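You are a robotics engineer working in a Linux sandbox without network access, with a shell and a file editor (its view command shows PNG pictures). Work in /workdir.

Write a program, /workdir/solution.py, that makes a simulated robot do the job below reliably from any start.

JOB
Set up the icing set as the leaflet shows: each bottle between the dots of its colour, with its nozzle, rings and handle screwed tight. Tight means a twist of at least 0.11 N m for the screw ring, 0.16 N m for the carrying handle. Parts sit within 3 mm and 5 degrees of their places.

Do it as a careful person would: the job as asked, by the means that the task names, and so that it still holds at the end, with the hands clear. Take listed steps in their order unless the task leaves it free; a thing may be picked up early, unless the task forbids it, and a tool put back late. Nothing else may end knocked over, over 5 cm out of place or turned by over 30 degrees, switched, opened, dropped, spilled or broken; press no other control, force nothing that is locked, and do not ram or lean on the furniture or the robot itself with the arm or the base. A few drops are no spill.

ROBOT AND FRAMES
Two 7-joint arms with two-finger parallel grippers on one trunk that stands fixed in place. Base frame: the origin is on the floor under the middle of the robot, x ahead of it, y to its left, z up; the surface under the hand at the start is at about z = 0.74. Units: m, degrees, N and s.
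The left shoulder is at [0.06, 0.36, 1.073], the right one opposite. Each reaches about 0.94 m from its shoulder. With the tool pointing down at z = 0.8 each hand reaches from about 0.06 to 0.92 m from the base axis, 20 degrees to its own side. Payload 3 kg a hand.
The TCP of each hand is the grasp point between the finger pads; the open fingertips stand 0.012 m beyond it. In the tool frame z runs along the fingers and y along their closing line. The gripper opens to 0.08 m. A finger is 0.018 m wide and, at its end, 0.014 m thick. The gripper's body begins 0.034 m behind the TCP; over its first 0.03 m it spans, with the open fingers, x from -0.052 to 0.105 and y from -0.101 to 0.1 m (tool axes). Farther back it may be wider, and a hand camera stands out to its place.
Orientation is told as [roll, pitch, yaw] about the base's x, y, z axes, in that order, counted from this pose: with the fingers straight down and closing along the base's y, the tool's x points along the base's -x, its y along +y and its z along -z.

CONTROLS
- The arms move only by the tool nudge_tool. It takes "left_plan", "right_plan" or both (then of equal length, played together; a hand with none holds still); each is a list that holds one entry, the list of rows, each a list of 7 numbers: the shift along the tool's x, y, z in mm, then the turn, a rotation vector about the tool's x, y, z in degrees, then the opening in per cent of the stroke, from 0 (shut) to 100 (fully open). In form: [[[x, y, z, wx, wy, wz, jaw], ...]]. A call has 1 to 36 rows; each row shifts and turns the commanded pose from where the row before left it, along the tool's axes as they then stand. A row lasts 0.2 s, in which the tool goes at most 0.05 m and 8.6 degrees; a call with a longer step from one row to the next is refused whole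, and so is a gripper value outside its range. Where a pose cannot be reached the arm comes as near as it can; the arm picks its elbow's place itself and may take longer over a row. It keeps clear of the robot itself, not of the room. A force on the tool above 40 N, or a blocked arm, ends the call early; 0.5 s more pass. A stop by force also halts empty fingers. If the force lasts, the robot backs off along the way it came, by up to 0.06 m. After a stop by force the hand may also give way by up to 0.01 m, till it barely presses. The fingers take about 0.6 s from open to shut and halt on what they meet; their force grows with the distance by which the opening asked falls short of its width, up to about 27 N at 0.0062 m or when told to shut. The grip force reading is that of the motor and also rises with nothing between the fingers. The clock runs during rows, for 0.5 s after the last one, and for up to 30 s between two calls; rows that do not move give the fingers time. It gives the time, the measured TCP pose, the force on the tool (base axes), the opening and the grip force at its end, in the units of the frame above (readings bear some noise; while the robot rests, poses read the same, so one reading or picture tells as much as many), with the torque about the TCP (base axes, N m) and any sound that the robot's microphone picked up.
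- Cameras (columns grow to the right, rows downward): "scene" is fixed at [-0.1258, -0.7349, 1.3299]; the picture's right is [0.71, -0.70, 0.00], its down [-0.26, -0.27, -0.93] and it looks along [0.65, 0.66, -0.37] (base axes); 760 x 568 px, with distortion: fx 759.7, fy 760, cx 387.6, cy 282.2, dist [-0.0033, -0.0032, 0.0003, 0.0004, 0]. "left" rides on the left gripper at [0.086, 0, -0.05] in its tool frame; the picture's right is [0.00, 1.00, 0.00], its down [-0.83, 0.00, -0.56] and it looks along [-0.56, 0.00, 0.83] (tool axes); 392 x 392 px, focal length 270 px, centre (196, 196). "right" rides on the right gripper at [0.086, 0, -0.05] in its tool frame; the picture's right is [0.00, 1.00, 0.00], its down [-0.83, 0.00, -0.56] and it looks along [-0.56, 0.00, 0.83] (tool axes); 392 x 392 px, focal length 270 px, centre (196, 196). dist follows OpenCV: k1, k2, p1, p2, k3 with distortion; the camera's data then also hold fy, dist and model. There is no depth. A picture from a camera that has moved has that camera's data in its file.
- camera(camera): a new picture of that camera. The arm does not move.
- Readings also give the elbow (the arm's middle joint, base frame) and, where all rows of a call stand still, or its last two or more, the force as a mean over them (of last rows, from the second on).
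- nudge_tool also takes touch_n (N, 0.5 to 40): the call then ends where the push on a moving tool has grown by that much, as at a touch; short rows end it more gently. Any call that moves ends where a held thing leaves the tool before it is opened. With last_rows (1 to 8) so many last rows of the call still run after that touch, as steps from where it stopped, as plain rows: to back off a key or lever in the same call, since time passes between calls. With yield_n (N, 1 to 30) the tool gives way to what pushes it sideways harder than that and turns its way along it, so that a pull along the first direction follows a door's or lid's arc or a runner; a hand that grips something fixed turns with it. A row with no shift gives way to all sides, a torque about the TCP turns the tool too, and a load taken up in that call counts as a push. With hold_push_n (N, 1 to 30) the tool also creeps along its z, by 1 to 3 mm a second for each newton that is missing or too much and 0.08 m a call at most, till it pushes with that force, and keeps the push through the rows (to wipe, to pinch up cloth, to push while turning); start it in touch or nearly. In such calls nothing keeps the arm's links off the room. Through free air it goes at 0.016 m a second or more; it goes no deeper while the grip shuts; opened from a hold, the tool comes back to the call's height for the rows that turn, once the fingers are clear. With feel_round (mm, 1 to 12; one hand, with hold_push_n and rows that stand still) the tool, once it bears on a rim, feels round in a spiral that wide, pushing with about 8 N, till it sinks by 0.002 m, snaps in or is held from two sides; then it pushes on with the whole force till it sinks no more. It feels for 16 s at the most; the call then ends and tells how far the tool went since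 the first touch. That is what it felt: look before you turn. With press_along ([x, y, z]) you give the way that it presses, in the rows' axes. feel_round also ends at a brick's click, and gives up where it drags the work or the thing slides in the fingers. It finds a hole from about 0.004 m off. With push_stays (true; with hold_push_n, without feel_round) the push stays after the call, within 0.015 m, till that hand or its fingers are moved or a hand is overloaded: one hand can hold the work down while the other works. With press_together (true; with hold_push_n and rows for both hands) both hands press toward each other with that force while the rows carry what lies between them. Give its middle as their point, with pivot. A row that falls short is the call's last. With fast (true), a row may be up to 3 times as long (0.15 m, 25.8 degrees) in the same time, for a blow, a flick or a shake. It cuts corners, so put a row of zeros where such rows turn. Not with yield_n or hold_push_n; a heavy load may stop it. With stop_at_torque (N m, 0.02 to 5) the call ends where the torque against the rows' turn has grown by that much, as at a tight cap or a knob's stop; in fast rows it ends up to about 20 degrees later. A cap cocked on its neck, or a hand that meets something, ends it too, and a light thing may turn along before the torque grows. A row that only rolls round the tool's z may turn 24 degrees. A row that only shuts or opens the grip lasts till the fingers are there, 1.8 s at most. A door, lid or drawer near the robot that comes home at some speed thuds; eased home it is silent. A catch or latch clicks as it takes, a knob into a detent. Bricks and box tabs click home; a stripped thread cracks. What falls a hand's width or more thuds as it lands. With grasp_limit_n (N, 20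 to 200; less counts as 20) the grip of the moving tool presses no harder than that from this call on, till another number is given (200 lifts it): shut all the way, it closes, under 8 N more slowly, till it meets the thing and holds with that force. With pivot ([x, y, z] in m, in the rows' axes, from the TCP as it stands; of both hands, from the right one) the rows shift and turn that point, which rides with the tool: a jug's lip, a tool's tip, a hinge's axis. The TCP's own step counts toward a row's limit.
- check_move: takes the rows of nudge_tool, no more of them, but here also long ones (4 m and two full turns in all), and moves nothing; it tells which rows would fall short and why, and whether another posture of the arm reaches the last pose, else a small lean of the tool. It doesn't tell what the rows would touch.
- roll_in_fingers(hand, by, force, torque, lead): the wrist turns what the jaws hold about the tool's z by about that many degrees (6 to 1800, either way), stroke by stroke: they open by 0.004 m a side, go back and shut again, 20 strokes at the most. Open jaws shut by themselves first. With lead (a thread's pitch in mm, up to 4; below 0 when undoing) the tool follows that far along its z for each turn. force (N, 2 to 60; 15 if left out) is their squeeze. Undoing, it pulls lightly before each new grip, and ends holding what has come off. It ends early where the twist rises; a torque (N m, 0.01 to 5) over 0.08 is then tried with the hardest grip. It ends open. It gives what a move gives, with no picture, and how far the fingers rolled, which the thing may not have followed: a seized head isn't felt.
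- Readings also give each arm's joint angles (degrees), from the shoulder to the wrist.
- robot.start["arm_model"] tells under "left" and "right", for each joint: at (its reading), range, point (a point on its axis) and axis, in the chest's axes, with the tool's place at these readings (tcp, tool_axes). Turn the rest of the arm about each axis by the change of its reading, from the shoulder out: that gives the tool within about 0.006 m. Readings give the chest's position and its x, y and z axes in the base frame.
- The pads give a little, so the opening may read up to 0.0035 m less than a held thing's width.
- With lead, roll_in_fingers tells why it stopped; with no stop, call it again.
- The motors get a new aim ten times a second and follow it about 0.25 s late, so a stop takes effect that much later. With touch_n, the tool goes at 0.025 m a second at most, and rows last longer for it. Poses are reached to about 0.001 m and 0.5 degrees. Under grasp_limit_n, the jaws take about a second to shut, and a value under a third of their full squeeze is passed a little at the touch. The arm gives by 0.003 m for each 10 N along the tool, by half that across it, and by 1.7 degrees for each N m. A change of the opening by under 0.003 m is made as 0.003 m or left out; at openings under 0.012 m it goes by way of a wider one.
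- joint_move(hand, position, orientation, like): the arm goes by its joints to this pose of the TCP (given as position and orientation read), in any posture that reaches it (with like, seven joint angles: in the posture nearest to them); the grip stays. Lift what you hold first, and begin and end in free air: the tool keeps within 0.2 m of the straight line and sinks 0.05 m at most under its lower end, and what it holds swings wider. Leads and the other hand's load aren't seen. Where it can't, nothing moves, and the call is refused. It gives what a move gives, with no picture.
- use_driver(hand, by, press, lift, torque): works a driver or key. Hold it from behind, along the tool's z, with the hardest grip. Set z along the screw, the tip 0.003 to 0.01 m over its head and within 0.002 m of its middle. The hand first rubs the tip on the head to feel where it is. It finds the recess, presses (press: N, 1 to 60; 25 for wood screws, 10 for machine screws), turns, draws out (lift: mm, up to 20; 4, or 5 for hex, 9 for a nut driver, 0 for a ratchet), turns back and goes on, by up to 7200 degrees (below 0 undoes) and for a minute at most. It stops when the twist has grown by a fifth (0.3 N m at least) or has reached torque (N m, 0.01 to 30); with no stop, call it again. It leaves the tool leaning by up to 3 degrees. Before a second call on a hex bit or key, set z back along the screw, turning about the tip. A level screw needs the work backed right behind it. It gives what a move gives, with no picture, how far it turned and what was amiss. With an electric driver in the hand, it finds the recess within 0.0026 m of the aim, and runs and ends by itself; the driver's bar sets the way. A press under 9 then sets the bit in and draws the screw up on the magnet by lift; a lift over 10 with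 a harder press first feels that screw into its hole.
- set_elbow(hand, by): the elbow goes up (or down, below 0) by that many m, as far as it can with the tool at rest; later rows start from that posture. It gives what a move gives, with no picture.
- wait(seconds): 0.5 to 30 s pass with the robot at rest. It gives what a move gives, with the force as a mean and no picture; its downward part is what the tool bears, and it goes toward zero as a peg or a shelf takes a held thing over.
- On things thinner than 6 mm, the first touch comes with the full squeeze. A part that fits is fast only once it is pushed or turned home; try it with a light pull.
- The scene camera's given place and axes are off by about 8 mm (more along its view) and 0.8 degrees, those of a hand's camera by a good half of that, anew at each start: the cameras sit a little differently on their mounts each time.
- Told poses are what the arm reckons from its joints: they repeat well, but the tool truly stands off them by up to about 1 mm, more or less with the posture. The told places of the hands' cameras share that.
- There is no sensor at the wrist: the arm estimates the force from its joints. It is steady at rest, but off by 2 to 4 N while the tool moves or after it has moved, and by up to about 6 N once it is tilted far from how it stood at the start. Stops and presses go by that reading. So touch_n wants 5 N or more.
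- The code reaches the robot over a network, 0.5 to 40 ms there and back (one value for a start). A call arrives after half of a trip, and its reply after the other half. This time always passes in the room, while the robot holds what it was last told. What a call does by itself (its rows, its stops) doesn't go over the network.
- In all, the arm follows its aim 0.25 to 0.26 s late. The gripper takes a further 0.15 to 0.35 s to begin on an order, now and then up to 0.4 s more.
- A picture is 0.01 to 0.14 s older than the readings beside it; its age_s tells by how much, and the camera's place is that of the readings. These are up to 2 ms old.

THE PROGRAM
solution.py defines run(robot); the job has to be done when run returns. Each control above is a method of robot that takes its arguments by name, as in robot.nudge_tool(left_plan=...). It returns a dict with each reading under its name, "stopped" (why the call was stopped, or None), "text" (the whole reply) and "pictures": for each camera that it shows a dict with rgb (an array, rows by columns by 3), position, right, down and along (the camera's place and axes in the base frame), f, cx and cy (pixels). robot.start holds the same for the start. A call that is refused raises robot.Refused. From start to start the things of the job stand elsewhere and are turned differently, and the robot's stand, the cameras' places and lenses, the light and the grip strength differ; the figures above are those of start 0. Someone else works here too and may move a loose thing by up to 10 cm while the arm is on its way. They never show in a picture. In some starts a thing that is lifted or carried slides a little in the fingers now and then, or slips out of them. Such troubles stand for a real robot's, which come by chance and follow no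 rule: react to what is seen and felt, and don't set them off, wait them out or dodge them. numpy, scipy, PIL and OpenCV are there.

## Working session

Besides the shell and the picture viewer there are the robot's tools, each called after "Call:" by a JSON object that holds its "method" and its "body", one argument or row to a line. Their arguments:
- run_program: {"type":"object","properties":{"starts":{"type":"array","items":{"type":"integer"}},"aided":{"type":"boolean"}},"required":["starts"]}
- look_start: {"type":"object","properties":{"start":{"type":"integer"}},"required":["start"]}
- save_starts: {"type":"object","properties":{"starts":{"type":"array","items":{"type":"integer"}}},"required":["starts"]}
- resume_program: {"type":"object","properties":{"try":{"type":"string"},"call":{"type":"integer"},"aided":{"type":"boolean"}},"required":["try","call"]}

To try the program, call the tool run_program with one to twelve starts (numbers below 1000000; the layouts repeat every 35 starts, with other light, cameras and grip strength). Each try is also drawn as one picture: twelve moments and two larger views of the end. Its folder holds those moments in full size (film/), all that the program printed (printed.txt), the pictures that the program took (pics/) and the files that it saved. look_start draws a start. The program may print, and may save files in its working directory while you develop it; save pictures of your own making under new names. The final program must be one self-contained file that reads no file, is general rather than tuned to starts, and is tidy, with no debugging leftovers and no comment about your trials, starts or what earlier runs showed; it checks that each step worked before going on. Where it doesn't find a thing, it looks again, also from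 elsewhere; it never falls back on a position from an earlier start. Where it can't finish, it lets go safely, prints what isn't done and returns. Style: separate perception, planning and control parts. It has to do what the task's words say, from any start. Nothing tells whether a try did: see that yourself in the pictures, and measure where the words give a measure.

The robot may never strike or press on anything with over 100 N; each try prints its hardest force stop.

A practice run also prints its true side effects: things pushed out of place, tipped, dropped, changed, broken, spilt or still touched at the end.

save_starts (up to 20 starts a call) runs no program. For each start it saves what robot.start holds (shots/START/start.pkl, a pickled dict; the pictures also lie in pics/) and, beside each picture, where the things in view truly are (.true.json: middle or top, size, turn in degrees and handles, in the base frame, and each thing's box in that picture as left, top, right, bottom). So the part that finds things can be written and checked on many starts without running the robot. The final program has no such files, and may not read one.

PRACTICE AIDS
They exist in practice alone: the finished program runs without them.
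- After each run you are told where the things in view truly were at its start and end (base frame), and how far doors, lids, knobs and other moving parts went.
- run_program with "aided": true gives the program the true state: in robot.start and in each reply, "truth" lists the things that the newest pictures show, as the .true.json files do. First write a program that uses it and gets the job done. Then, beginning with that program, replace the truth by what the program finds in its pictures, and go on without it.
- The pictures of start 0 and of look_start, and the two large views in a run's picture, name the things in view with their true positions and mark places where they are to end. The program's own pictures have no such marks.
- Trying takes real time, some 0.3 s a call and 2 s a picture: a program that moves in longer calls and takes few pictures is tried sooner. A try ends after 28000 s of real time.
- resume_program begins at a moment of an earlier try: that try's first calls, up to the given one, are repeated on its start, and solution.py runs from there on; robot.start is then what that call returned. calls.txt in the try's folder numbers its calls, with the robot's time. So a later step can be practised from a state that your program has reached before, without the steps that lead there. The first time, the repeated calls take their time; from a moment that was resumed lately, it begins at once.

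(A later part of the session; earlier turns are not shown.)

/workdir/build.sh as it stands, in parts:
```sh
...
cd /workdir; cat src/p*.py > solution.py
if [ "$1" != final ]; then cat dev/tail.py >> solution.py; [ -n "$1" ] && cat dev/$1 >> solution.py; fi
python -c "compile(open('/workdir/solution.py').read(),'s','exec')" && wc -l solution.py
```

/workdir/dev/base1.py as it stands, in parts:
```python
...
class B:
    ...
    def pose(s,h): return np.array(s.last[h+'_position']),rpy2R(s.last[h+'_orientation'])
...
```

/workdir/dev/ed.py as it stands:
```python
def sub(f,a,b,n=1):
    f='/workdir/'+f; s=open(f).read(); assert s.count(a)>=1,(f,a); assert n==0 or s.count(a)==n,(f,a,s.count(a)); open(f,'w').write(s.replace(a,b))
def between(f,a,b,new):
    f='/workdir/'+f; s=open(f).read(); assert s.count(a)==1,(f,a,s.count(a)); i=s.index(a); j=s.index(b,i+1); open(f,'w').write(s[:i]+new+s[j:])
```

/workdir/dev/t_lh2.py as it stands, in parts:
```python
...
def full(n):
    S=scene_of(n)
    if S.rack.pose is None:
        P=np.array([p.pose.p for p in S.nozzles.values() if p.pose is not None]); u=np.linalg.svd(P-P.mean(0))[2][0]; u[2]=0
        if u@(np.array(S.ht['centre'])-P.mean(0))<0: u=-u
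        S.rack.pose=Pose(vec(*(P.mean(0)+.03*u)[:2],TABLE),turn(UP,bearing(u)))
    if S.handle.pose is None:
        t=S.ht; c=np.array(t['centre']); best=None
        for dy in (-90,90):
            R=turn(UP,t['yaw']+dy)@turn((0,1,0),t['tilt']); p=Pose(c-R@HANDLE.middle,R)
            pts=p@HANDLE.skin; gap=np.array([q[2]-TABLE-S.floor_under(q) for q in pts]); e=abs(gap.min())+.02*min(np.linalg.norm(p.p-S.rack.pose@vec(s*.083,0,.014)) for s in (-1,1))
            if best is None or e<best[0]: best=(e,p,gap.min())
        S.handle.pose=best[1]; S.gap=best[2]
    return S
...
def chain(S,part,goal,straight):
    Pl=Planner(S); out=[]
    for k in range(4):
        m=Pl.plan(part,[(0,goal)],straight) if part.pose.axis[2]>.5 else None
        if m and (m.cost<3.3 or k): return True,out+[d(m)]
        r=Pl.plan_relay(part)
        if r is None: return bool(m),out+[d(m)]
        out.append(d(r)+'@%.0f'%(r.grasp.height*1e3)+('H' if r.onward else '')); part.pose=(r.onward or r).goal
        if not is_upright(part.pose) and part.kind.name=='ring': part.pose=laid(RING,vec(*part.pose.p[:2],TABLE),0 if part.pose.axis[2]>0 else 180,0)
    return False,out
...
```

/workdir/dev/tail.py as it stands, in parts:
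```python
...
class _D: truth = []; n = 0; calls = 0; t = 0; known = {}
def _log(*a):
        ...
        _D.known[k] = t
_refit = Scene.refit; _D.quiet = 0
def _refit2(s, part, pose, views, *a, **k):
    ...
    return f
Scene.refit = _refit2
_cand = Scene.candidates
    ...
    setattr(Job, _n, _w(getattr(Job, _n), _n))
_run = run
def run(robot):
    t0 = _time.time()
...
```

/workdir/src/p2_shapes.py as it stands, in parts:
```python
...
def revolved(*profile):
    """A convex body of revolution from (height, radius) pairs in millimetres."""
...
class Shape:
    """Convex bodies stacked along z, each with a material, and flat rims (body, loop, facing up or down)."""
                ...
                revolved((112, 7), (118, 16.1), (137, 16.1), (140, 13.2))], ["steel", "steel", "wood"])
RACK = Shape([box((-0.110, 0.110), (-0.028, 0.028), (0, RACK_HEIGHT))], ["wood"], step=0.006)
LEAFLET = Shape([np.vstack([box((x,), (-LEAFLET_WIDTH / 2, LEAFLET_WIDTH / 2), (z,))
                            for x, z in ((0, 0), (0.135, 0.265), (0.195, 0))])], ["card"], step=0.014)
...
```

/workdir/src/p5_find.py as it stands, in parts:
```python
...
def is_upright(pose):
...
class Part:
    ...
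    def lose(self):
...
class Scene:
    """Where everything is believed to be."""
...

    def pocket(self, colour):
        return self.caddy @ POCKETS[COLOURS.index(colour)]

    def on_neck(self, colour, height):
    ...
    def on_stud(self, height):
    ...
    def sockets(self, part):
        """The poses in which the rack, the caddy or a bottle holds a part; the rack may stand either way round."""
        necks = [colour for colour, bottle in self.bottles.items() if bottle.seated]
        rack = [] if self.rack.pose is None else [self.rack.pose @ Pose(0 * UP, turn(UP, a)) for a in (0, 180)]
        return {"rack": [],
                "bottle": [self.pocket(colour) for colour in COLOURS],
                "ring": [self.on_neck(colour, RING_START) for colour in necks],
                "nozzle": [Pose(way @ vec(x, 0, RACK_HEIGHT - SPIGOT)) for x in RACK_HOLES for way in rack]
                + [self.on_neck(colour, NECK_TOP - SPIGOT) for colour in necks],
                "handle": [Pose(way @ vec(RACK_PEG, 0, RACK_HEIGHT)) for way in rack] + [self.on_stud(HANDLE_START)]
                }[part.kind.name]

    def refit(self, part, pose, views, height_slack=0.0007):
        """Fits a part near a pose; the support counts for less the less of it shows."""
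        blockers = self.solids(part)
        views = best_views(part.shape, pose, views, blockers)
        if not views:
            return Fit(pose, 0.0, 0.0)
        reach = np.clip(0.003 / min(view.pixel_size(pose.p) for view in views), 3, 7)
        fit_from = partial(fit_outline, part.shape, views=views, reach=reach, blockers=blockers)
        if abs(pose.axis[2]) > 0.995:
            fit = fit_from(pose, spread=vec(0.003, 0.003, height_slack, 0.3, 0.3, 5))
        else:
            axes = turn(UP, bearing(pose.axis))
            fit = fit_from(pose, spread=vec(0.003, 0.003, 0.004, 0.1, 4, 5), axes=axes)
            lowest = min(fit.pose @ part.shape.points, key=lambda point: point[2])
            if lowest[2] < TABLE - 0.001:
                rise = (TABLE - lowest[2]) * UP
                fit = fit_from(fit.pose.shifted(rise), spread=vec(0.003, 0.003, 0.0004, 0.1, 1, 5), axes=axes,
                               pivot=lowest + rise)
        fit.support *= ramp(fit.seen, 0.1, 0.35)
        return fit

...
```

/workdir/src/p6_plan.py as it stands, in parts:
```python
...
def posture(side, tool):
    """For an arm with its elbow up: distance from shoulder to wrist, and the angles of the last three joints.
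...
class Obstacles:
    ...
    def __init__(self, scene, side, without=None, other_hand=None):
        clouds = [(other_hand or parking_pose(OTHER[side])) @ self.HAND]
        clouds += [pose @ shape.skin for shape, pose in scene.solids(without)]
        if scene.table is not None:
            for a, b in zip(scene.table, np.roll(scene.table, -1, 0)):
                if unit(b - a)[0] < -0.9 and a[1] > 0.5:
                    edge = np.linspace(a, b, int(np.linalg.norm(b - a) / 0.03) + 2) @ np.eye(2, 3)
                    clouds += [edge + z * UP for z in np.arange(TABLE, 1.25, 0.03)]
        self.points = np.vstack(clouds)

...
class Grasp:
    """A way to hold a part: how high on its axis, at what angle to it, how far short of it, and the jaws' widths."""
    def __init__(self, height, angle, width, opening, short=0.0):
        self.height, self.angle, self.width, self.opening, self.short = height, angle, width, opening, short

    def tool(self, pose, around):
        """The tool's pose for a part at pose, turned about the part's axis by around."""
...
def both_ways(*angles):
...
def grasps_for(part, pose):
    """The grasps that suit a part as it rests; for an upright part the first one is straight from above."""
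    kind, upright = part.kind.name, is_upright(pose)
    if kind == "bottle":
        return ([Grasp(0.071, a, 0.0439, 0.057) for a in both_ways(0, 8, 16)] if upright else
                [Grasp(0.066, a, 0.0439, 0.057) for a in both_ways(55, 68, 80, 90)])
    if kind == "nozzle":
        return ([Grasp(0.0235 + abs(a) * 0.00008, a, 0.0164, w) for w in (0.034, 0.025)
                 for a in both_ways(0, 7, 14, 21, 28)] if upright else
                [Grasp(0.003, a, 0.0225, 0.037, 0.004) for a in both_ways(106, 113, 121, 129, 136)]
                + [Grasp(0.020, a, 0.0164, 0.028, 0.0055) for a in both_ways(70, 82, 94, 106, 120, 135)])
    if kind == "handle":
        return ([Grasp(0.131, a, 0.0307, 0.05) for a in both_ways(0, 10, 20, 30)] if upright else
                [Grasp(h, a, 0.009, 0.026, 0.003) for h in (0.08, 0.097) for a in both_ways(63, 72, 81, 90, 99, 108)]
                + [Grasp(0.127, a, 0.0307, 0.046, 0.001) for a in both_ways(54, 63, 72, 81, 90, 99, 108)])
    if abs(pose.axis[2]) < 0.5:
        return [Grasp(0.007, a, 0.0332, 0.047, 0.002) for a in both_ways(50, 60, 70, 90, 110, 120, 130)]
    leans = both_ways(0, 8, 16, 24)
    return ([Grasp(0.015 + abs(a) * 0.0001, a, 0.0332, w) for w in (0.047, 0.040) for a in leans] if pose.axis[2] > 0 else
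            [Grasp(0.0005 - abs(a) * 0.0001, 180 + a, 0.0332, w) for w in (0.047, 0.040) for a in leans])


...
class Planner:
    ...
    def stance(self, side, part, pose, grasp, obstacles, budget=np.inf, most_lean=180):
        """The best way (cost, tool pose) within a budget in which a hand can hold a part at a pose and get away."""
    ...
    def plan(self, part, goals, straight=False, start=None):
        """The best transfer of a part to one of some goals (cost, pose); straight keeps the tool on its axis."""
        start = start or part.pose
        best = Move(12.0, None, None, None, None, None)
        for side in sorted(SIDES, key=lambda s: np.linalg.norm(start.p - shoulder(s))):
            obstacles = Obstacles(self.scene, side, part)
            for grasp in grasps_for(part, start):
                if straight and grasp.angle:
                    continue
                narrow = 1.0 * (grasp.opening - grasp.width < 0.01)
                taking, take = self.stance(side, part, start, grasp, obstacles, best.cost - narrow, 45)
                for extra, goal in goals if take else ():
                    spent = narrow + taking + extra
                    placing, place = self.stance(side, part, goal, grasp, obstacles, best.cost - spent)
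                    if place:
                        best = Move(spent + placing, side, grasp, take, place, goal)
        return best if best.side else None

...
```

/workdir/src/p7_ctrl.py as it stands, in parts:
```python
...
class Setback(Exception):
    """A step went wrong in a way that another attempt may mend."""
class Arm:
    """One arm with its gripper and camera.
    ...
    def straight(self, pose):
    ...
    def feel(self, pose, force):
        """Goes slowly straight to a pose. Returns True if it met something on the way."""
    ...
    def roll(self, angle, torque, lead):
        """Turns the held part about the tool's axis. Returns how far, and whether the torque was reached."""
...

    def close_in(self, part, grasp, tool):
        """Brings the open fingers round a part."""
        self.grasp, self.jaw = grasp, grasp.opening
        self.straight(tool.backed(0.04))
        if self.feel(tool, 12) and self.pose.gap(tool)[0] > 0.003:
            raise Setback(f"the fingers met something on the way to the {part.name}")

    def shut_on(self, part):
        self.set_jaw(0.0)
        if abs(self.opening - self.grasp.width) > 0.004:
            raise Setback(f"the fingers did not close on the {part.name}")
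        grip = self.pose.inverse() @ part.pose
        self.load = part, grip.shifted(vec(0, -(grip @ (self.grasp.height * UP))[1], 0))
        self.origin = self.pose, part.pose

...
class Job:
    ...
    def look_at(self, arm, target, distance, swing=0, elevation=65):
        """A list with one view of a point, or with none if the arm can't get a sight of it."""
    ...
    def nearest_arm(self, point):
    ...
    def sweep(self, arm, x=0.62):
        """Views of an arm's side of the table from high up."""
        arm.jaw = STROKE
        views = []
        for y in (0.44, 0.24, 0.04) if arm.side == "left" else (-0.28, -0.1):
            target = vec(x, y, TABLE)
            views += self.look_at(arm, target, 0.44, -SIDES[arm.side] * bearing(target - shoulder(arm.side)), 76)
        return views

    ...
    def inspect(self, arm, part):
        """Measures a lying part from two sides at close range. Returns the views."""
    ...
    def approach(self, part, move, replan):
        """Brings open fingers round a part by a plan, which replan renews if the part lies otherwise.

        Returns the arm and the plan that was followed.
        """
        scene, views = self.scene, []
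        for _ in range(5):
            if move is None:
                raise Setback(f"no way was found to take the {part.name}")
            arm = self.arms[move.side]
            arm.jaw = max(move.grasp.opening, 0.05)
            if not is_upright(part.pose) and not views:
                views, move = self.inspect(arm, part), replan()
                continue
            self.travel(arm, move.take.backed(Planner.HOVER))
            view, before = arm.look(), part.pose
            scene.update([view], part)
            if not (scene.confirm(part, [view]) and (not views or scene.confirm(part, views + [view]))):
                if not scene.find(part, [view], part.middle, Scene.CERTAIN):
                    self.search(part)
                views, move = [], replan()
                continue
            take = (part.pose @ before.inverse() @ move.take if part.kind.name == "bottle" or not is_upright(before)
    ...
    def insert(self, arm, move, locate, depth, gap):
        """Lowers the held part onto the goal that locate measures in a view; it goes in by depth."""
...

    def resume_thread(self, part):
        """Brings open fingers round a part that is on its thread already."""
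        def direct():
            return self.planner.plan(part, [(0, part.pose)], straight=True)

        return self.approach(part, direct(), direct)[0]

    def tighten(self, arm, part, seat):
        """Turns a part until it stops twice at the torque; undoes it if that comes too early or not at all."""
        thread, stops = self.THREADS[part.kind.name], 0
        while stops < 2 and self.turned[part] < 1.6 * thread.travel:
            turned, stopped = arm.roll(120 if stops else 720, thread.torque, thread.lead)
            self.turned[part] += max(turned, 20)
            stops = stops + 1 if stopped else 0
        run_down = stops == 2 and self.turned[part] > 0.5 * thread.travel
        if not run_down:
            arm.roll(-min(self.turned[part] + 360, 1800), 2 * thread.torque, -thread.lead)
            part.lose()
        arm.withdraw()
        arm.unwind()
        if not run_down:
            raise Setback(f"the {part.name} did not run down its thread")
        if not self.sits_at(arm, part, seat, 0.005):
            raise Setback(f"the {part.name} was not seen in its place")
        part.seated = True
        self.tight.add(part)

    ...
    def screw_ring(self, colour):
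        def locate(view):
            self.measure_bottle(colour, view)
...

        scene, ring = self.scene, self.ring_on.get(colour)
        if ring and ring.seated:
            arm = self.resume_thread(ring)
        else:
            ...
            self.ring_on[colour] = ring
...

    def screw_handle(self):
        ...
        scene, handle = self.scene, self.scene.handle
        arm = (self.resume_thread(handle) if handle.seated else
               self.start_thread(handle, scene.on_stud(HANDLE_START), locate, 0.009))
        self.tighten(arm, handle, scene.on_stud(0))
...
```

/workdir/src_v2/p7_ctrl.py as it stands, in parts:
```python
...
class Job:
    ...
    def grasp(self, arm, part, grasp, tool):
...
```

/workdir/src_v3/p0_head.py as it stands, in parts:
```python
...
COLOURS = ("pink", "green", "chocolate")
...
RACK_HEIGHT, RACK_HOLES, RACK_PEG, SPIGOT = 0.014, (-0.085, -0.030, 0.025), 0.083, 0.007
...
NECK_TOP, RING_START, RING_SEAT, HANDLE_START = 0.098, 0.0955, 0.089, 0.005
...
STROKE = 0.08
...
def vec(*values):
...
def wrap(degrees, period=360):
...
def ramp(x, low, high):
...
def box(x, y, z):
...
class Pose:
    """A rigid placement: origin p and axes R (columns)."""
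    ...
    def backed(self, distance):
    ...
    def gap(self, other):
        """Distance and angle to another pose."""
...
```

View /workdir/view/a.png

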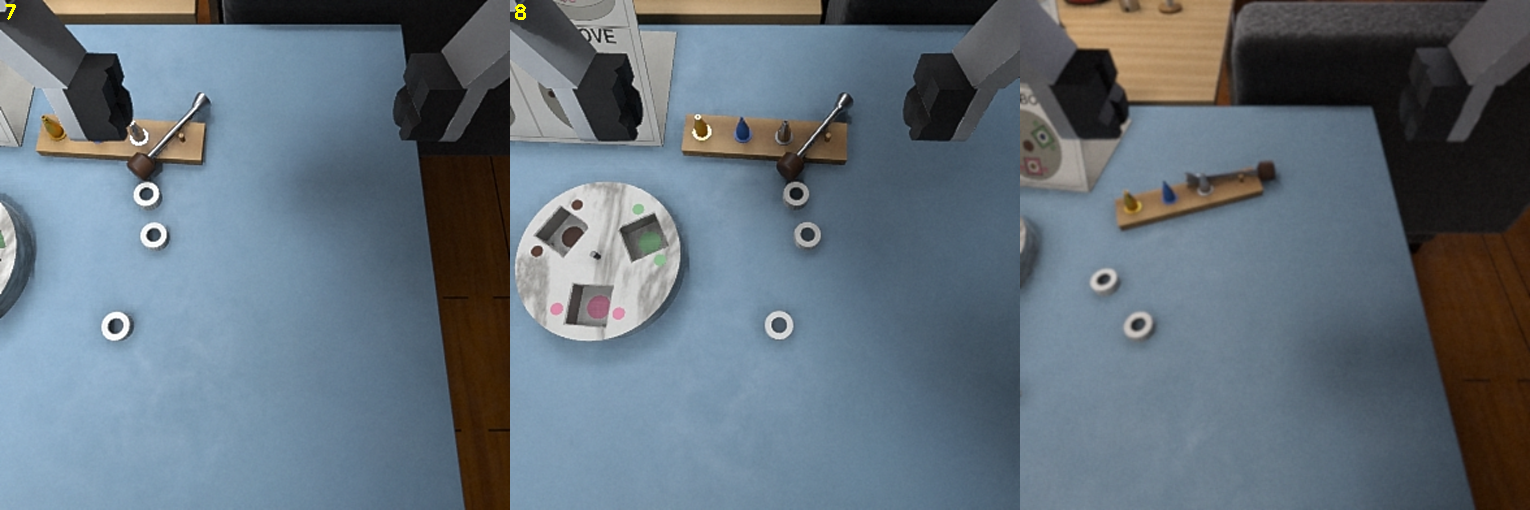

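```bash
cd /workdir/dev; python - <<'E'
from ed import *
sub('src/p2_shapes.py','''RACK = Shape([box((-0.110, 0.110), (-0.028, 0.028), (0, RACK_HEIGHT))], ["wood"], step=0.006)
''','''RACK = Shape([box((-0.110, 0.110), (-0.028, 0.028), (0, RACK_HEIGHT))], ["wood"], step=0.005)
PEG = Shape([revolved((0, 3.5), (12, 3.5))], ["wood"])
''')
sub('src/p5_find.py','''    def pocket(self, colour):''','''    def on_rack(self, along, height):
        """The two places that a point of the rack may have, as the rack may stand either way round."""
        return [Pose(self.rack.pose @ vec(way * along, 0, height)) for way in (1, -1) if self.rack.pose]

    def pocket(self, colour):''')
between('src/p5_find.py','''        """The poses in which the rack, the caddy''','''    def refit(''','''        """The poses in which the rack, the caddy or a bottle holds a part."""
        necks = [colour for colour, bottle in self.bottles.items() if bottle.seated]
        return {"rack": [],
                "bottle": [self.pocket(colour) for colour in COLOURS],
                "ring": [self.on_neck(colour, RING_START) for colour in necks],
                "nozzle": [hole for along in RACK_HOLES for hole in self.on_rack(along, RACK_HEIGHT - SPIGOT)]
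                + [self.on_neck(colour, NECK_TOP - SPIGOT) for colour in necks],
                "handle": self.on_rack(RACK_PEG, RACK_HEIGHT) + [self.on_stud(HANDLE_START)]}[part.kind.name]

''')
sub('src/p6_plan.py','''        if scene.table is not None:
            for a, b''','''        clouds += [pose @ PEG.skin for pose in scene.on_rack(RACK_PEG, RACK_HEIGHT)]
        if scene.table is not None:
            for a, b''')
sub('src/p6_plan.py','''        self.height, self.angle, self.width, self.opening, self.short = height, angle, width, opening, short
''','''        self.height, self.angle, self.width, self.opening, self.short = height, angle, width, opening, short
        self.risk = 1.0 * (opening - width < 0.01) + 1.5 * ramp(short, 0.003, 0.009)
''')
sub('src/p6_plan.py','''                [Grasp(h, a, 0.009, 0.026, 0.003) for h in (0.08, 0.097) for a in both_ways(63, 72, 81, 90, 99, 108)]
                + [Grasp(0.127, a, 0.0307, 0.046, 0.001) for a in both_ways(54, 63, 72, 81, 90, 99, 108)])''',
'''                [Grasp(h, a, width, width + 0.016, short) for short in (0.002, 0.006, 0.009)
                 for h, width in ((0.097, 0.009), (0.08, 0.009), (0.127, 0.0307), (0.06, 0.009))
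                 for a in both_ways(63, 72, 81, 90, 99, 108)])''')
sub('src/p6_plan.py','''                narrow = 1.0 * (grasp.opening - grasp.width < 0.01)
                taking, take = self.stance(side, part, start, grasp, obstacles, best.cost - narrow, 45)''','''                taking, take = self.stance(side, part, start, grasp, obstacles, best.cost - grasp.risk, 45)''')
sub('src/p6_plan.py','spent = narrow + taking + extra','spent = grasp.risk + taking + extra')
between('src/p7_ctrl.py','    def close_in(','    def shut_on','''    def close_in(self, part, grasp, tool):
        """Brings the open fingers round a part; a shallow grasp goes on until the fingertips touch."""
        self.grasp, self.jaw = grasp, grasp.opening
        self.straight(tool.backed(0.04))
        self.feel(tool.backed(-0.7 * grasp.short), 12)
        if (tool.p - self.pose.p) @ tool.axis > 0.003:
            raise Setback(f"the fingers met something on the way to the {part.name}")

''')
E
sed -i "s/    if S.rack.pose is None:/    if S.leaflet is None: S.leaflet=Pose(vec(.85,.3,TABLE))\n    if S.rack.pose is None:/" t_lh2.py; sed -i "s/'@%.0f'%(r.grasp.height\*1e3)/'@%.0f-%.0f'%(r.grasp.height*1e3,r.grasp.short*1e3)/" t_lh2.py; python t_lh2.py
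```

```text
0 gap -0.6 98 True ['l1.6/90@97-2', 'l0.0/0'] 6s
3 gap 0.2 -175 True ['r1.2/81@127-2', 'l0.0/0'] 3s
4 gap 0.8 142 True ['r2.9/90@97-9', 'r0.1/0'] 4s
8 gap -0.5 118 True ['r3.5/90@97-9', 'l0.1/0'] 4s
9 gap -0.6 134 True ['r1.7/90@80-2', 'l0.0/0'] 2s
13 gap -1.5 -51 True ['r1.8/90@127-2', 'l0.0/0'] 2s
18 gap -0.4 163 True ['r1.8/90@127-2', 'l0.1/0'] 2s
20 gap -1.5 -128 True ['r1.1/90@127-2', 'l0.0/0'] 1s
25 gap 13.0 -61 True ['r1.1/90@97-2', 'l0.0/0'] 1s
26 gap -0.5 -169 True ['r1.3/90@127-2', 'l0.0/0'] 2s
27 gap -0.5 -69 True ['r3.9/90@127-9', 'l0.0/0'] 3s
```

```bash
cd /workdir/dev; python - <<'E'
from ed import *
sub('src/p7_ctrl.py','''            if move is None:
                raise Setback(f"no way was found to take the {part.name}")
            arm = self.arms[move.side]
            arm.jaw = max(move.grasp.opening, 0.05)
            if not is_upright(part.pose) and not views:
                views, move = self.inspect(arm, part), replan()
                continue
''','''            arm = self.arms[move.side] if move else self.nearest_arm(part.middle)
            if not is_upright(part.pose) and not views:
                views, move = self.inspect(arm, part), replan()
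                continue
            if move is None:
                part.lose()
                raise Setback(f"no way was found to take the {part.name}")
            arm.jaw = max(move.grasp.opening, 0.05)
''')
sub('src/p7_ctrl.py','''        views = []
        for swing in (40, -40):
            views += self.look_at(arm, part.pose''','''        arm.jaw, views = STROKE, []
        for swing in (40, -40):
            views += self.look_at(arm, part.pose''')
sub('src/p5_find.py','''"ring": [self.on_neck(colour, RING_START) for colour in necks],''','''"ring": [self.on_neck(colour, height) for colour in necks for height in (RING_START, RING_SEAT)],''')
sub('src/p5_find.py','''"handle": self.on_rack(RACK_PEG, RACK_HEIGHT) + [self.on_stud(HANDLE_START)]}[part.kind.name]''','''"handle": self.on_rack(RACK_PEG, RACK_HEIGHT) + [self.on_stud(HANDLE_START), self.on_stud(0)]
                }[part.kind.name]''')
sub('src/p7_ctrl.py','''    def resume_thread(self, part):''','''    def is_engaged(self, part, seat):
        """Whether a part has been turned on the thread that leads to a seat, and is still there."""
        return self.turned[part] > 0 and part.pose is not None and part.pose.gap(seat)[0] < 0.012

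    def resume_thread(self, part):''')
sub('src/p7_ctrl.py','''            arm.roll(-min(self.turned[part] + 360, 1800), 2 * thread.torque, -thread.lead)
            part.lose()
''','''            arm.roll(-min(self.turned.pop(part) + 360, 1800), 2 * thread.torque, -thread.lead)
            part.lose()
        else:
            part.pose = seat
''')
sub('src/p7_ctrl.py','''        if ring and ring.seated:
''','''        if self.is_engaged(ring, scene.on_neck(colour, RING_SEAT)):
''')
sub('src/p7_ctrl.py','''if handle.seated else
''','''if self.is_engaged(handle, scene.on_stud(0)) else
''')
E
cd ..; grep -n "_refit = \|_refit2" dev/tail.py; python - <<'E'
import sys; sys.path.insert(0,'dev')
from ed import *
sub('dev/tail.py','_refit = Scene.refit;','_refit = Scene.measure;')
sub('dev/tail.py','Scene.refit = _refit2','Scene.measure = _refit2')
sub('dev/tail.py','_run = run\n','''def _dump(s, why):
    sc = s.scene; _D.dumps = getattr(_D, 'dumps', 0) + 1
    f = lambda p: p and (p.p, p.R)
    _pk.dump(dict(caddy=f(sc.caddy), leaflet=f(sc.leaflet), table=sc.table, parts=[(f(p.pose), p.seated) for p in [sc.rack] + sc.parts]), open('scene%02d.pkl' % _D.dumps, 'wb')); _log('    DUMP', _D.dumps, why)
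def _w2(f, n):
    def g(s, *a, **k):
        _dump(s, n); return f(s, *a, **k)
    return g
Job.relay = _w2(Job.relay, 'relay'); Job.search = _w2(Job.search, 'search')
_unf = Arm.unfold
def _unf2(s):
    d = wrap(s.wrist - posture(s.side, s.pose)[3])
    if abs(d) > 50: _log('    WRIST off', s.side, '%.0f' % d)
    return _unf(s)
Arm.unfold = _unf2
_run = run
''')
E
./build.sh
```

```text
49:_refit = Scene.refit; _D.quiet = 0
50:def _refit2(s, part, pose, views, *a, **k):
54:Scene.refit = _refit2
1987 solution.py
```

Call:
{"method": "run_program", "body": {
  "starts": [3,4,6,8,13,18,20,25,26,27,33,11],
  "aided": true
}}

```text
start 3: the program ran to its end; ended at 754 s after 201 calls; force stops 0; side effects: none; picture: runs/016_start3/film.png
truly, at the start (base frame, m): marble caddy middle [0.62, 0.167, 0.764], turned 2.0 degrees; chocolate icing bottle middle [0.698, 0.423, 0.789], turned -66.0 degrees; silver star nozzle middle [0.694, -0.17, 0.767], turned -94.0 degrees; pink icing bottle middle [0.696, 0.347, 0.789], turned -100.0 degrees; gold round nozzle middle [0.701, -0.061, 0.767], turned -94.0 degrees; green icing bottle middle [0.451, 0.266, 0.789], turned -124.0 degrees; blue leaf nozzle middle [0.698, -0.115, 0.767], turned -94.0 degrees; screw ring middle [0.576, 0.018, 0.747], turned -66.0 degrees; screw ring middle [0.585, -0.067, 0.747], turned -121.0 degrees; screw ring middle [0.552, -0.159, 0.747], turned -118.0 degrees; carrying handle middle [0.711, -0.232, 0.762], turned -85.0 degrees; nozzle rack middle [0.696, -0.145, 0.753], turned -94.0 degrees; icing set leaflet middle [0.844, 0.256, 0.873], turned -91.0 degrees
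truly, at the end (base frame, m): marble caddy middle [0.62, 0.167, 0.764], turned 2.0 degrees; chocolate icing bottle middle [0.57, 0.193, 0.799], turned -117.0 degrees; silver star nozzle middle [0.57, 0.193, 0.861], turned -53.0 degrees; pink icing bottle middle [0.622, 0.111, 0.799], turned -87.0 degrees; gold round nozzle middle [0.623, 0.111, 0.861], turned -73.0 degrees; green icing bottle middle [0.667, 0.197, 0.799], turned 123.0 degrees; blue leaf nozzle middle [0.667, 0.197, 0.861], turned -113.0 degrees; screw ring middle [0.622, 0.111, 0.846], turned -72.0 degrees; screw ring middle [0.667, 0.197, 0.846], turned -111.0 degrees; screw ring middle [0.57, 0.193, 0.846], turned -121.0 degrees; carrying handle middle [0.62, 0.167, 0.845], turned 131.0 degrees
754 The icing set is assembled.
sim 754 real 1378 calls 201 views 45

start 4: the program ran to its end; ended at 773 s after 204 calls; force stops 0; side effects: none; picture: runs/016_start4/film.png
truly, at the start (base frame, m): marble caddy middle [0.609, 0.094, 0.764], turned -94.0 degrees; chocolate icing bottle middle [0.536, 0.376, 0.789], turned -153.0 degrees; silver star nozzle middle [0.777, -0.126, 0.767], turned -94.0 degrees; pink icing bottle middle [0.636, 0.272, 0.789], turned 26.0 degrees; gold round nozzle middle [0.785, -0.016, 0.767], turned -94.0 degrees; green icing bottle middle [0.51, 0.282, 0.789], turned -114.0 degrees; blue leaf nozzle middle [0.781, -0.071, 0.767], turned -94.0 degrees; screw ring middle [0.53, -0.116, 0.747], turned -10.0 degrees; screw ring middle [0.641, -0.153, 0.747], turned 155.0 degrees; screw ring middle [0.696, -0.141, 0.747], turned -94.0 degrees; carrying handle middle [0.777, -0.169, 0.759], turned 52.0 degrees; icing set leaflet middle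 [0.876, 0.245, 0.873], turned -93.0 degrees
truly, at the end (base frame, m): marble caddy middle [0.608, 0.094, 0.764], turned -95.0 degrees; chocolate icing bottle middle [0.64, 0.139, 0.799], turned 143.0 degrees; silver star nozzle middle [0.64, 0.139, 0.861], turned -47.0 degrees; pink icing bottle middle [0.552, 0.098, 0.799], turned -3.0 degrees; gold round nozzle middle [0.552, 0.098, 0.861], turned -50.0 degrees; green icing bottle middle [0.632, 0.043, 0.799], turned -67.0 degrees; blue leaf nozzle middle [0.632, 0.042, 0.861], turned -85.0 degrees; screw ring middle [0.552, 0.098, 0.846], turned -5.0 degrees; screw ring middle [0.64, 0.139, 0.846], turned 169.0 degrees; screw ring middle [0.632, 0.043, 0.846], turned -58.0 degrees; carrying handle middle [0.608, 0.094, 0.845], turned 119.0 degrees
773 The icing set is assembled.
sim 773 real 1385 calls 204 views 45

start 6: the program ran to its end; ended at 733 s after 194 calls; force stops 0; side effects: none; picture: runs/016_start6/film.png
truly, at the start (base frame, m): marble caddy middle [0.621, 0.107, 0.764], turned 101.0 degrees; chocolate icing bottle middle [0.617, 0.36, 0.789], turned 157.0 degrees; silver star nozzle middle [0.705, -0.18, 0.767], turned -112.0 degrees; pink icing bottle middle [0.659, 0.277, 0.789], turned -121.0 degrees; gold round nozzle middle [0.747, -0.078, 0.767], turned -112.0 degrees; green icing bottle middle [0.476, 0.267, 0.789], turned -105.0 degrees; blue leaf nozzle middle [0.726, -0.129, 0.767], turned -112.0 degrees; screw ring middle [0.471, -0.014, 0.747], turned -79.0 degrees; screw ring middle [0.481, -0.118, 0.747], turned 74.0 degrees; screw ring middle [0.506, -0.238, 0.747], turned -125.0 degrees; carrying handle middle [0.683, -0.233, 0.824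], turned -112.0 degrees; icing set leaflet middle [0.867, 0.288, 0.873], turned -89.0 degrees; nozzle rack middle [0.714, -0.157, 0.753], turned -112.0 degrees
truly, at the end (base frame, m): marble caddy middle [0.621, 0.106, 0.764], turned 101.0 degrees; chocolate icing bottle middle [0.602, 0.054, 0.799], turned 69.0 degrees; silver star nozzle middle [0.602, 0.054, 0.861], turned -87.0 degrees; pink icing bottle middle [0.676, 0.117, 0.799], turned -170.0 degrees; gold round nozzle middle [0.676, 0.116, 0.861], turned -107.0 degrees; green icing bottle middle [0.584, 0.149, 0.799], turned -140.0 degrees; blue leaf nozzle middle [0.585, 0.149, 0.861], turned -143.0 degrees; screw ring middle [0.676, 0.117, 0.846], turned -75.0 degrees; screw ring middle [0.584, 0.149, 0.846], turned 79.0 degrees; screw ring middle [0.602, 0.054, 0.846], turned -120.0 degrees; carrying handle middle [0.621, 0.106, 0.845], turned -92.0 degrees
733 The icing set is assembled.
sim 733 real 1288 calls 194 views 43

start 8: the program ran to its end; ended at 258 s after 143 calls; force stops 0; side effects: none; picture: runs/016_start8/film.png
truly, at the start (base frame, m): marble caddy middle [0.583, 0.109, 0.764], turned 3.0 degrees; chocolate icing bottle middle [0.548, 0.453, 0.789], turned -134.0 degrees; silver star nozzle middle [0.791, -0.134, 0.767], turned -95.0 degrees; pink icing bottle middle [0.641, 0.259, 0.789], turned -98.0 degrees; gold round nozzle middle [0.799, -0.025, 0.767], turned -95.0 degrees; green icing bottle middle [0.547, 0.321, 0.789], turned -121.0 degrees; blue leaf nozzle middle [0.795, -0.079, 0.767], turned -95.0 degrees; screw ring middle [0.503, -0.068, 0.747], turned -57.0 degrees; screw ring middle [0.652, -0.037, 0.747], turned -102.0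 degrees; screw ring middle [0.706, -0.149, 0.747], turned -97.0 degrees; carrying handle middle [0.765, -0.19, 0.76], turned -152.0 degrees; icing set leaflet middle [0.835, 0.319, 0.873], turned -95.0 degrees; nozzle rack middle [0.793, -0.109, 0.753], turned -95.0 degrees
truly, at the end (base frame, m): marble caddy middle [0.583, 0.109, 0.764], turned 3.0 degrees; chocolate icing bottle middle [0.534, 0.135, 0.799], turned -118.0 degrees; silver star nozzle middle [0.534, 0.134, 0.861], turned -33.0 degrees; pink icing bottle middle [0.586, 0.054, 0.799], turned -178.0 degrees; gold round nozzle middle [0.586, 0.053, 0.861], turned -25.0 degrees; green icing bottle middle [0.631, 0.139, 0.799], turned 123.0 degrees; blue leaf nozzle middle [0.79, -0.072, 0.774], turned -91.0 degrees; screw ring middle [0.503, -0.068, 0.747], turned -57.0 degrees; screw ring middle [0.652, -0.037, 0.747], turned -102.0 degrees; screw ring middle [0.706, -0.149, 0.747], turned -97.0 degrees; carrying handle middle [0.765, -0.19, 0.76], turned -152.0 degrees
173 Setback: stopped in row 9 (right hand): the held thing left the tool; the commanded pose is now the measured one.
213 Setback: the fingers did not close on the blue nozzle.
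222 Setback: the fingers did not close on the blue nozzle.
232 Setback: the fingers did not close on the blue nozzle.
242 Setback: the fingers did not close on the blue nozzle.
252 Setback: the fingers did not close on the blue nozzle.
258 Not done: the green bottle has no nozzle; the pink bottle has no tight ring; the green bottle has no tight ring; the chocolate bottle has no tight ring; the handle is not tight on the caddy.
sim 258 real 493 calls 143 views 35

start 13: the program ran to its end; ended at 1249 s after 409 calls; force stops 0; side effects: none; picture: runs/016_start13/film.png
truly, at the start (base frame, m): marble caddy middle [0.539, 0.084, 0.764], turned -89.0 degrees; chocolate icing bottle middle [0.611, 0.336, 0.789], turned 96.0 degrees; silver star nozzle middle [0.76, -0.181, 0.767], turned -88.0 degrees; pink icing bottle middle [0.745, 0.174, 0.789], turned -53.0 degrees; gold round nozzle middle [0.756, -0.071, 0.767], turned -88.0 degrees; green icing bottle middle [0.767, 0.28, 0.789], turned -73.0 degrees; blue leaf nozzle middle [0.758, -0.126, 0.767], turned -88.0 degrees; screw ring middle [0.784, 0.005, 0.747], turned -120.0 degrees; screw ring middle [0.585, -0.115, 0.747], turned -142.0 degrees; screw ring middle [0.671, -0.204, 0.747], turned -89.0 degrees; carrying handle middle [0.738, -0.259, 0.759], turned -141.0 degrees; nozzle rack middle [0.759, -0.156, 0.753], turned -88.0 degrees; icing set leaflet middle [0.942, 0.139, 0.873], turned -84.0 degrees
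truly, at the end (base frame, m): marble caddy middle [0.539, 0.084, 0.764], turned -89.0 degrees; chocolate icing bottle middle [0.567, 0.132, 0.799], turned 59.0 degrees; silver star nozzle middle [0.567, 0.133, 0.861], turned -72.0 degrees; pink icing bottle middle [0.483, 0.082, 0.799], turned -90.0 degrees; gold round nozzle middle [0.483, 0.082, 0.861], turned -78.0 degrees; green icing bottle middle [0.568, 0.035, 0.799], turned -148.0 degrees; blue leaf nozzle middle [0.568, 0.035, 0.861], turned -62.0 degrees; screw ring middle [0.568, 0.035, 0.846], turned 127.0 degrees; screw ring middle [0.483, 0.082, 0.846], turned -139.0 degrees; screw ring middle [0.567, 0.132, 0.846], turned -7.0 degrees; carrying handle middle [0.539, 0.084, 0.845], turned 61.0 degrees
677 Setback: the left arm fell short.
971 Setback: the handle did not run down its thread.
1249 The icing set is assembled.
sim 1249 real 2177 calls 409 views 71

start 18: the program ran to its end; ended at 730 s after 198 calls; force stops 0; side effects: none; picture: runs/016_start18/film.png
truly, at the start (base frame, m): marble caddy middle [0.614, 0.088, 0.764], turned -85.0 degrees; chocolate icing bottle middle [0.633, 0.459, 0.789], turned 17.0 degrees; silver star nozzle middle [0.671, -0.191, 0.767], turned -81.0 degrees; pink icing bottle middle [0.689, 0.275, 0.789], turned -63.0 degrees; gold round nozzle middle [0.653, -0.082, 0.767], turned -81.0 degrees; green icing bottle middle [0.51, 0.264, 0.789], turned 99.0 degrees; blue leaf nozzle middle [0.662, -0.137, 0.767], turned -81.0 degrees; screw ring middle [0.468, 0.024, 0.747], turned -170.0 degrees; screw ring middle [0.458, -0.06, 0.747], turned -65.0 degrees; screw ring middle [0.595, -0.224, 0.747], turned -80.0 degrees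; carrying handle middle [0.668, -0.277, 0.759], turned -107.0 degrees; icing set leaflet middle [0.861, 0.199, 0.873], turned -91.0 degrees; nozzle rack middle [0.667, -0.166, 0.753], turned -81.0 degrees
truly, at the end (base frame, m): marble caddy middle [0.614, 0.088, 0.764], turned -85.0 degrees; chocolate icing bottle middle [0.638, 0.138, 0.799], turned -25.0 degrees; silver star nozzle middle [0.638, 0.138, 0.861], turned -50.0 degrees; pink icing bottle middle [0.558, 0.084, 0.799], turned -86.0 degrees; gold round nozzle middle [0.558, 0.084, 0.861], turned -60.0 degrees; green icing bottle middle [0.647, 0.042, 0.799], turned 125.0 degrees; blue leaf nozzle middle [0.647, 0.042, 0.861], turned -69.0 degrees; screw ring middle [0.558, 0.084, 0.846], turned -156.0 degrees; screw ring middle [0.647, 0.042, 0.846], turned -64.0 degrees; screw ring middle [0.638, 0.138, 0.846], turned 23.0 degrees; carrying handle middle [0.614, 0.088, 0.845], turned 51.0 degrees
730 The icing set is assembled.
sim 730 real 1321 calls 198 views 45

start 20: the program ran to its end; ended at 832 s after 247 calls; force stops 0; side effects: none; picture: runs/016_start20/film.png
truly, at the start (base frame, m): marble caddy middle [0.703, 0.08, 0.764], turned -98.0 degrees; chocolate icing bottle middle [0.601, 0.342, 0.789], turned 132.0 degrees; silver star nozzle middle [0.84, -0.195, 0.767], turned -75.0 degrees; pink icing bottle middle [0.735, 0.291, 0.789], turned 63.0 degrees; gold round nozzle middle [0.811, -0.088, 0.767], turned -75.0 degrees; green icing bottle middle [0.634, 0.254, 0.789], turned -80.0 degrees; blue leaf nozzle middle [0.825, -0.142, 0.767], turned -75.0 degrees; screw ring middle [0.549, 0.026, 0.747], turned -60.0 degrees; screw ring middle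 [0.564, -0.112, 0.747], turned -70.0 degrees; screw ring middle [0.704, -0.206, 0.747], turned -162.0 degrees; carrying handle middle [0.86, -0.276, 0.759], turned -38.0 degrees; icing set leaflet middle [0.954, 0.241, 0.873], turned -90.0 degrees
truly, at the end (base frame, m): marble caddy middle [0.703, 0.08, 0.764], turned -98.0 degrees; chocolate icing bottle middle [0.738, 0.124, 0.799], turned 53.0 degrees; silver star nozzle middle [0.738, 0.124, 0.861], turned -36.0 degrees; pink icing bottle middle [0.647, 0.088, 0.799], turned -8.0 degrees; gold round nozzle middle [0.647, 0.088, 0.861], turned -44.0 degrees; green icing bottle middle [0.723, 0.029, 0.799], turned -68.0 degrees; blue leaf nozzle middle [0.724, 0.029, 0.861], turned -54.0 degrees; screw ring middle [0.647, 0.088, 0.846], turned -80.0 degrees; screw ring middle [0.723, 0.029, 0.846], turned -64.0 degrees; screw ring middle [0.738, 0.124, 0.846], turned -109.0 degrees; carrying handle middle [0.703, 0.08, 0.845], turned -9.0 degrees
230 Setback: stopped in row 3 (right hand): the held thing left the tool; the commanded pose is now the measured one.
390 Setback: the fingers did not close on the ring.
832 The icing set is assembled.
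sim 832 real 1499 calls 247 views 54

start 25: the program ran to its end; ended at 761 s after 201 calls; force stops 0; side effects: none; picture: runs/016_start25/film.png
truly, at the start (base frame, m): marble caddy middle [0.627, 0.204, 0.764], turned 83.0 degrees; chocolate icing bottle middle [0.745, 0.482, 0.789], turned -42.0 degrees; silver star nozzle middle [0.771, -0.116, 0.767], turned -118.0 degrees; pink icing bottle middle [0.683, 0.388, 0.789], turned -71.0 degrees; gold round nozzle middle [0.823, -0.019, 0.767], turned -118.0 degrees; green icing bottle middle [0.586, 0.362, 0.789], turned -170.0 degrees; blue leaf nozzle middle [0.797, -0.067, 0.767], turned -118.0 degrees; screw ring middle [0.617, 0.038, 0.747], turned 165.0 degrees; screw ring middle [0.552, 0.036, 0.747], turned 15.0 degrees; screw ring middle [0.522, -0.115, 0.747], turned -69.0 degrees; carrying handle middle [0.726, -0.175, 0.772], turned 29.0 degrees; nozzle rack middle [0.783, -0.094, 0.753], turned -118.0 degrees; icing set leaflet middle [0.903, 0.442, 0.873], turned -91.0 degrees
truly, at the end (base frame, m): marble caddy middle [0.627, 0.204, 0.764], turned 83.0 degrees; chocolate icing bottle middle [0.593, 0.159, 0.799], turned 52.0 degrees; silver star nozzle middle [0.593, 0.159, 0.861], turned -129.0 degrees; pink icing bottle middle [0.682, 0.197, 0.799], turned 174.0 degrees; gold round nozzle middle [0.682, 0.197, 0.861], turned -67.0 degrees; green icing bottle middle [0.605, 0.256, 0.799], turned -156.0 degrees; blue leaf nozzle middle [0.605, 0.256, 0.861], turned -68.0 degrees; screw ring middle [0.682, 0.197, 0.846], turned -141.0 degrees; screw ring middle [0.605, 0.256, 0.846], turned -2.0 degrees; screw ring middle [0.593, 0.159, 0.846], turned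 -65.0 degrees; carrying handle middle [0.627, 0.204, 0.845], turned -12.0 degrees
760 The icing set is assembled.
sim 760 real 1467 calls 201 views 46

start 26: the program ran to its end; ended at 818 s after 239 calls; force stops 0; side effects: none; picture: runs/016_start26/film.png
truly, at the start (base frame, m): marble caddy middle [0.725, 0.193, 0.764], turned -88.0 degrees; chocolate icing bottle middle [0.629, 0.478, 0.789], turned 107.0 degrees; silver star nozzle middle [0.771, -0.122, 0.767], turned -99.0 degrees; pink icing bottle middle [0.774, 0.395, 0.789], turned -119.0 degrees; gold round nozzle middle [0.789, -0.014, 0.767], turned -99.0 degrees; green icing bottle middle [0.553, 0.347, 0.789], turned -98.0 degrees; blue leaf nozzle middle [0.78, -0.068, 0.767], turned -99.0 degrees; screw ring middle [0.691, 0.015, 0.747], turned -74.0 degrees; screw ring middle [0.659, -0.061, 0.747], turned -104.0 degrees; screw ring middle [0.689, -0.129, 0.747], turned -99.0 degrees; carrying handle middle [0.752, -0.196, 0.76], turned -79.0 degrees; nozzle rack middle [0.775, -0.098, 0.753], turned -99.0 degrees
truly, at the end (base frame, m): marble caddy middle [0.725, 0.193, 0.764], turned -88.0 degrees; chocolate icing bottle middle [0.752, 0.242, 0.799], turned 62.0 degrees; silver star nozzle middle [0.752, 0.242, 0.861], turned -59.0 degrees; pink icing bottle middle [0.67, 0.19, 0.799], turned -178.0 degrees; gold round nozzle middle [0.67, 0.191, 0.861], turned -79.0 degrees; green icing bottle middle [0.755, 0.146, 0.799], turned -150.0 degrees; blue leaf nozzle middle [0.755, 0.146, 0.861], turned -147.0 degrees; screw ring middle [0.67, 0.19, 0.846], turned -75.0 degrees; screw ring middle [0.755, 0.146, 0.846], turned -105.0 degrees; screw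 ring middle [0.752, 0.242, 0.846], turned -27.0 degrees; carrying handle middle [0.725, 0.193, 0.845], turned 126.0 degrees
105 Setback: stopped in row 4 (left hand): the held thing left the tool; the commanded pose is now the measured one.
818 The icing set is assembled.
sim 818 real 1440 calls 239 views 52

start 27: the program ran to its end; ended at 1311 s after 393 calls; force stops 0; side effects: none; picture: runs/016_start27/film.png
truly, at the start (base frame, m): marble caddy middle [0.699, 0.158, 0.764], turned -81.0 degrees; chocolate icing bottle middle [0.754, 0.421, 0.789], turned -123.0 degrees; silver star nozzle middle [0.835, -0.157, 0.767], turned -70.0 degrees; pink icing bottle middle [0.755, 0.326, 0.789], turned -79.0 degrees; gold round nozzle middle [0.798, -0.053, 0.767], turned -70.0 degrees; green icing bottle middle [0.534, 0.277, 0.789], turned -88.0 degrees; blue leaf nozzle middle [0.817, -0.105, 0.767], turned -70.0 degrees; screw ring middle [0.53, 0.03, 0.747], turned -115.0 degrees; screw ring middle [0.612, -0.102, 0.747], turned -109.0 degrees; screw ring middle [0.674, -0.044, 0.747], turned 139.0 degrees; carrying handle middle [0.861, -0.195, 0.761], turned -159.0 degrees; icing set leaflet middle [0.96, 0.228, 0.873], turned -97.0 degrees
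truly, at the end (base frame, m): marble caddy middle [0.699, 0.158, 0.764], turned -81.0 degrees; chocolate icing bottle middle [0.719, 0.21, 0.799], turned 159.0 degrees; silver star nozzle middle [0.719, 0.21, 0.861], turned 102.0 degrees; pink icing bottle middle [0.644, 0.15, 0.799], turned -81.0 degrees; gold round nozzle middle [0.643, 0.15, 0.861], turned 19.0 degrees; green icing bottle middle [0.734, 0.114, 0.799], turned -140.0 degrees; blue leaf nozzle middle [0.734, 0.114, 0.861], turned -26.0 degrees; screw ring middle [0.644, 0.15, 0.846], turned -110.0 degrees; screw ring middle [0.719, 0.21, 0.846], turned -111.0 degrees; screw ring middle [0.734, 0.114, 0.846], turned 145.0 degrees; carrying handle middle [0.709, 0.307, 0.754], turned -69.0 degrees
479 Setback: stopped in row 14 (left hand): the held thing left the tool; the commanded pose is now the measured one.
702 Setback: stopped in row 3 (left hand): the held thing left the tool; the commanded pose is now the measured one.
1010 Setback: the handle did not run down its thread.
1053 Setback: no way was found to take the handle.
1124 Setback: no way was found to take the handle.
1196 Setback: no way was found to take the handle.
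1268 Setback: no way was found to take the handle.
1311 Not done: the handle is not tight on the caddy.
sim 1311 real 2441 calls 393 views 71

start 33: the program ran to its end; ended at 1107 s after 444 calls; force stops 0; side effects: none; picture: runs/016_start33/film.png
truly, at the start (base frame, m): marble caddy middle [0.59, 0.091, 0.764], turned 160.0 degrees; chocolate icing bottle middle [0.711, 0.34, 0.789], turned -47.0 degrees; silver star nozzle middle [0.765, -0.212, 0.767], turned -115.0 degrees; pink icing bottle middle [0.723, 0.259, 0.789], turned 146.0 degrees; gold round nozzle middle [0.811, -0.112, 0.767], turned -115.0 degrees; green icing bottle middle [0.536, 0.301, 0.789], turned -116.0 degrees; blue leaf nozzle middle [0.788, -0.162, 0.767], turned -115.0 degrees; screw ring middle [0.609, -0.066, 0.747], turned -98.0 degrees; screw ring middle [0.54, -0.138, 0.747], turned -103.0 degrees; screw ring middle [0.623, -0.158, 0.747], turned -112.0 degrees; carrying handle middle [0.741, -0.265, 0.824], turned -115.0 degrees; icing set leaflet middle [0.886, 0.17, 0.873], turned -90.0 degrees; nozzle rack middle [0.776, -0.189, 0.753], turned -115.0 degrees
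truly, at the end (base frame, m): marble caddy middle [0.59, 0.091, 0.764], turned 160.0 degrees; chocolate icing bottle middle [0.626, 0.048, 0.799], turned -49.0 degrees; silver star nozzle middle [0.625, 0.048, 0.861], turned -96.0 degrees; pink icing bottle middle [0.609, 0.144, 0.799], turned 161.0 degrees; gold round nozzle middle [0.609, 0.144, 0.861], turned -67.0 degrees; green icing bottle middle [0.535, 0.082, 0.799], turned -80.0 degrees; blue leaf nozzle middle [0.535, 0.082, 0.861], turned -142.0 degrees; screw ring middle [0.609, 0.144, 0.846], turned -109.0 degrees; screw ring middle [0.535, 0.082, 0.846], turned -111.0 degrees; screw ring middle [0.626, 0.048, 0.846], turned -109.0 degrees; carrying handle middle [0.571, 0.109, 0.849], turned -58.0 degrees
824 Setback: the handle did not run down its thread.
919 Setback: the handle was not found.
991 Setback: the handle was not found.
1066 Setback: the handle was not found.
1084 Setback: stopped in row 12 (left hand): the arm was blocked; the commanded pose is now the measured one.
1094 Setback: stopped in row 11 (left hand): the arm was blocked (forearm on something outside); the commanded pose is now the measured one.
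1103 Setback: stopped in row 11 (left hand): the arm was blocked (forearm on something outside); the commanded pose is now the measured one.
1104 Setback: stopped in row 2 (left hand): the arm was blocked; the commanded pose is now the measured one.
1105 Setback: stopped in row 2 (left hand): the arm was blocked (forearm on something outside); the commanded pose is now the measured one.
1107 Setback: stopped in row 2 (left hand): the arm was blocked (forearm on something outside); the commanded pose is now the measured one.
1107 Not done: the handle is not tight on the caddy.
sim 1107 real 1853 calls 444 views 100

start 11: the program ran to its end; ended at 766 s after 426 calls; force stops 0; side effects: none; picture: runs/016_start11/film.png
truly, at the start (base frame, m): marble caddy middle [0.553, 0.191, 0.764], turned -178.0 degrees; chocolate icing bottle middle [0.639, 0.557, 0.789], turned -19.0 degrees; silver star nozzle middle [0.785, -0.045, 0.767], turned -86.0 degrees; pink icing bottle middle [0.728, 0.317, 0.789], turned -172.0 degrees; gold round nozzle middle [0.777, 0.065, 0.767], turned -86.0 degrees; green icing bottle middle [0.71, 0.393, 0.789], turned -4.0 degrees; blue leaf nozzle middle [0.781, 0.01, 0.767], turned -86.0 degrees; screw ring middle [0.699, 0.117, 0.747], turned -79.0 degrees; screw ring middle [0.524, -0.024, 0.747], turned 174.0 degrees; screw ring middle [0.628, -0.108, 0.747], turned -68.0 degrees; carrying handle middle [0.789, -0.102, 0.824], turned -86.0 degrees; nozzle rack middle [0.783, -0.02, 0.753], turned -86.0 degrees
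truly, at the end (base frame, m): marble caddy middle [0.553, 0.191, 0.764], turned -178.0 degrees; chocolate icing bottle middle [0.603, 0.165, 0.799], turned -27.0 degrees; silver star nozzle middle [0.785, -0.045, 0.767], turned -86.0 degrees; pink icing bottle middle [0.772, 0.321, 0.79], turned -176.0 degrees; gold round nozzle middle [0.777, 0.065, 0.767], turned -86.0 degrees; green icing bottle middle [0.695, 0.372, 0.762], turned -53.0 degrees; blue leaf nozzle middle [0.781, 0.01, 0.767], turned -86.0 degrees; screw ring middle [0.699, 0.117, 0.747], turned -79.0 degrees; screw ring middle [0.524, -0.024, 0.747], turned 174.0 degrees; screw ring middle [0.628, -0.108, 0.747], turned -68.0 degrees; carrying handle middle [0.789, -0.102, 0.824], turned -86.0 degrees
36 Setback: no way was found to take the pink bottle.
73 Setback: stopped in row 12 (left hand): the held thing left the tool; the commanded pose is now the measured one.
198 Setback: the pink bottle was not found.
276 Setback: the green bottle was not where it had been seen.
330 Setback: the pink bottle was not found.
407 Setback: the green bottle was not where it had been seen.
460 Setback: the pink bottle was not found.
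537 Setback: the green bottle was not where it had been seen.
595 Setback: the pink bottle was not found.
673 Setback: the green bottle was not where it had been seen.
727 Setback: the pink bottle was not found.
761 Setback: the fingers met something on the way to the green bottle.
766 Not done: the pink bottle is not in its pocket; the green bottle is not in its pocket; the pink bottle has no nozzle; the green bottle has no nozzle; the chocolate bottle has no nozzle; the pink bottle has no tight ring; the green bottle has no tight ring; the chocolate bottle has no tight ring; the handle is not tight on the caddy.
sim 766 real 1154 calls 426 views 186
```

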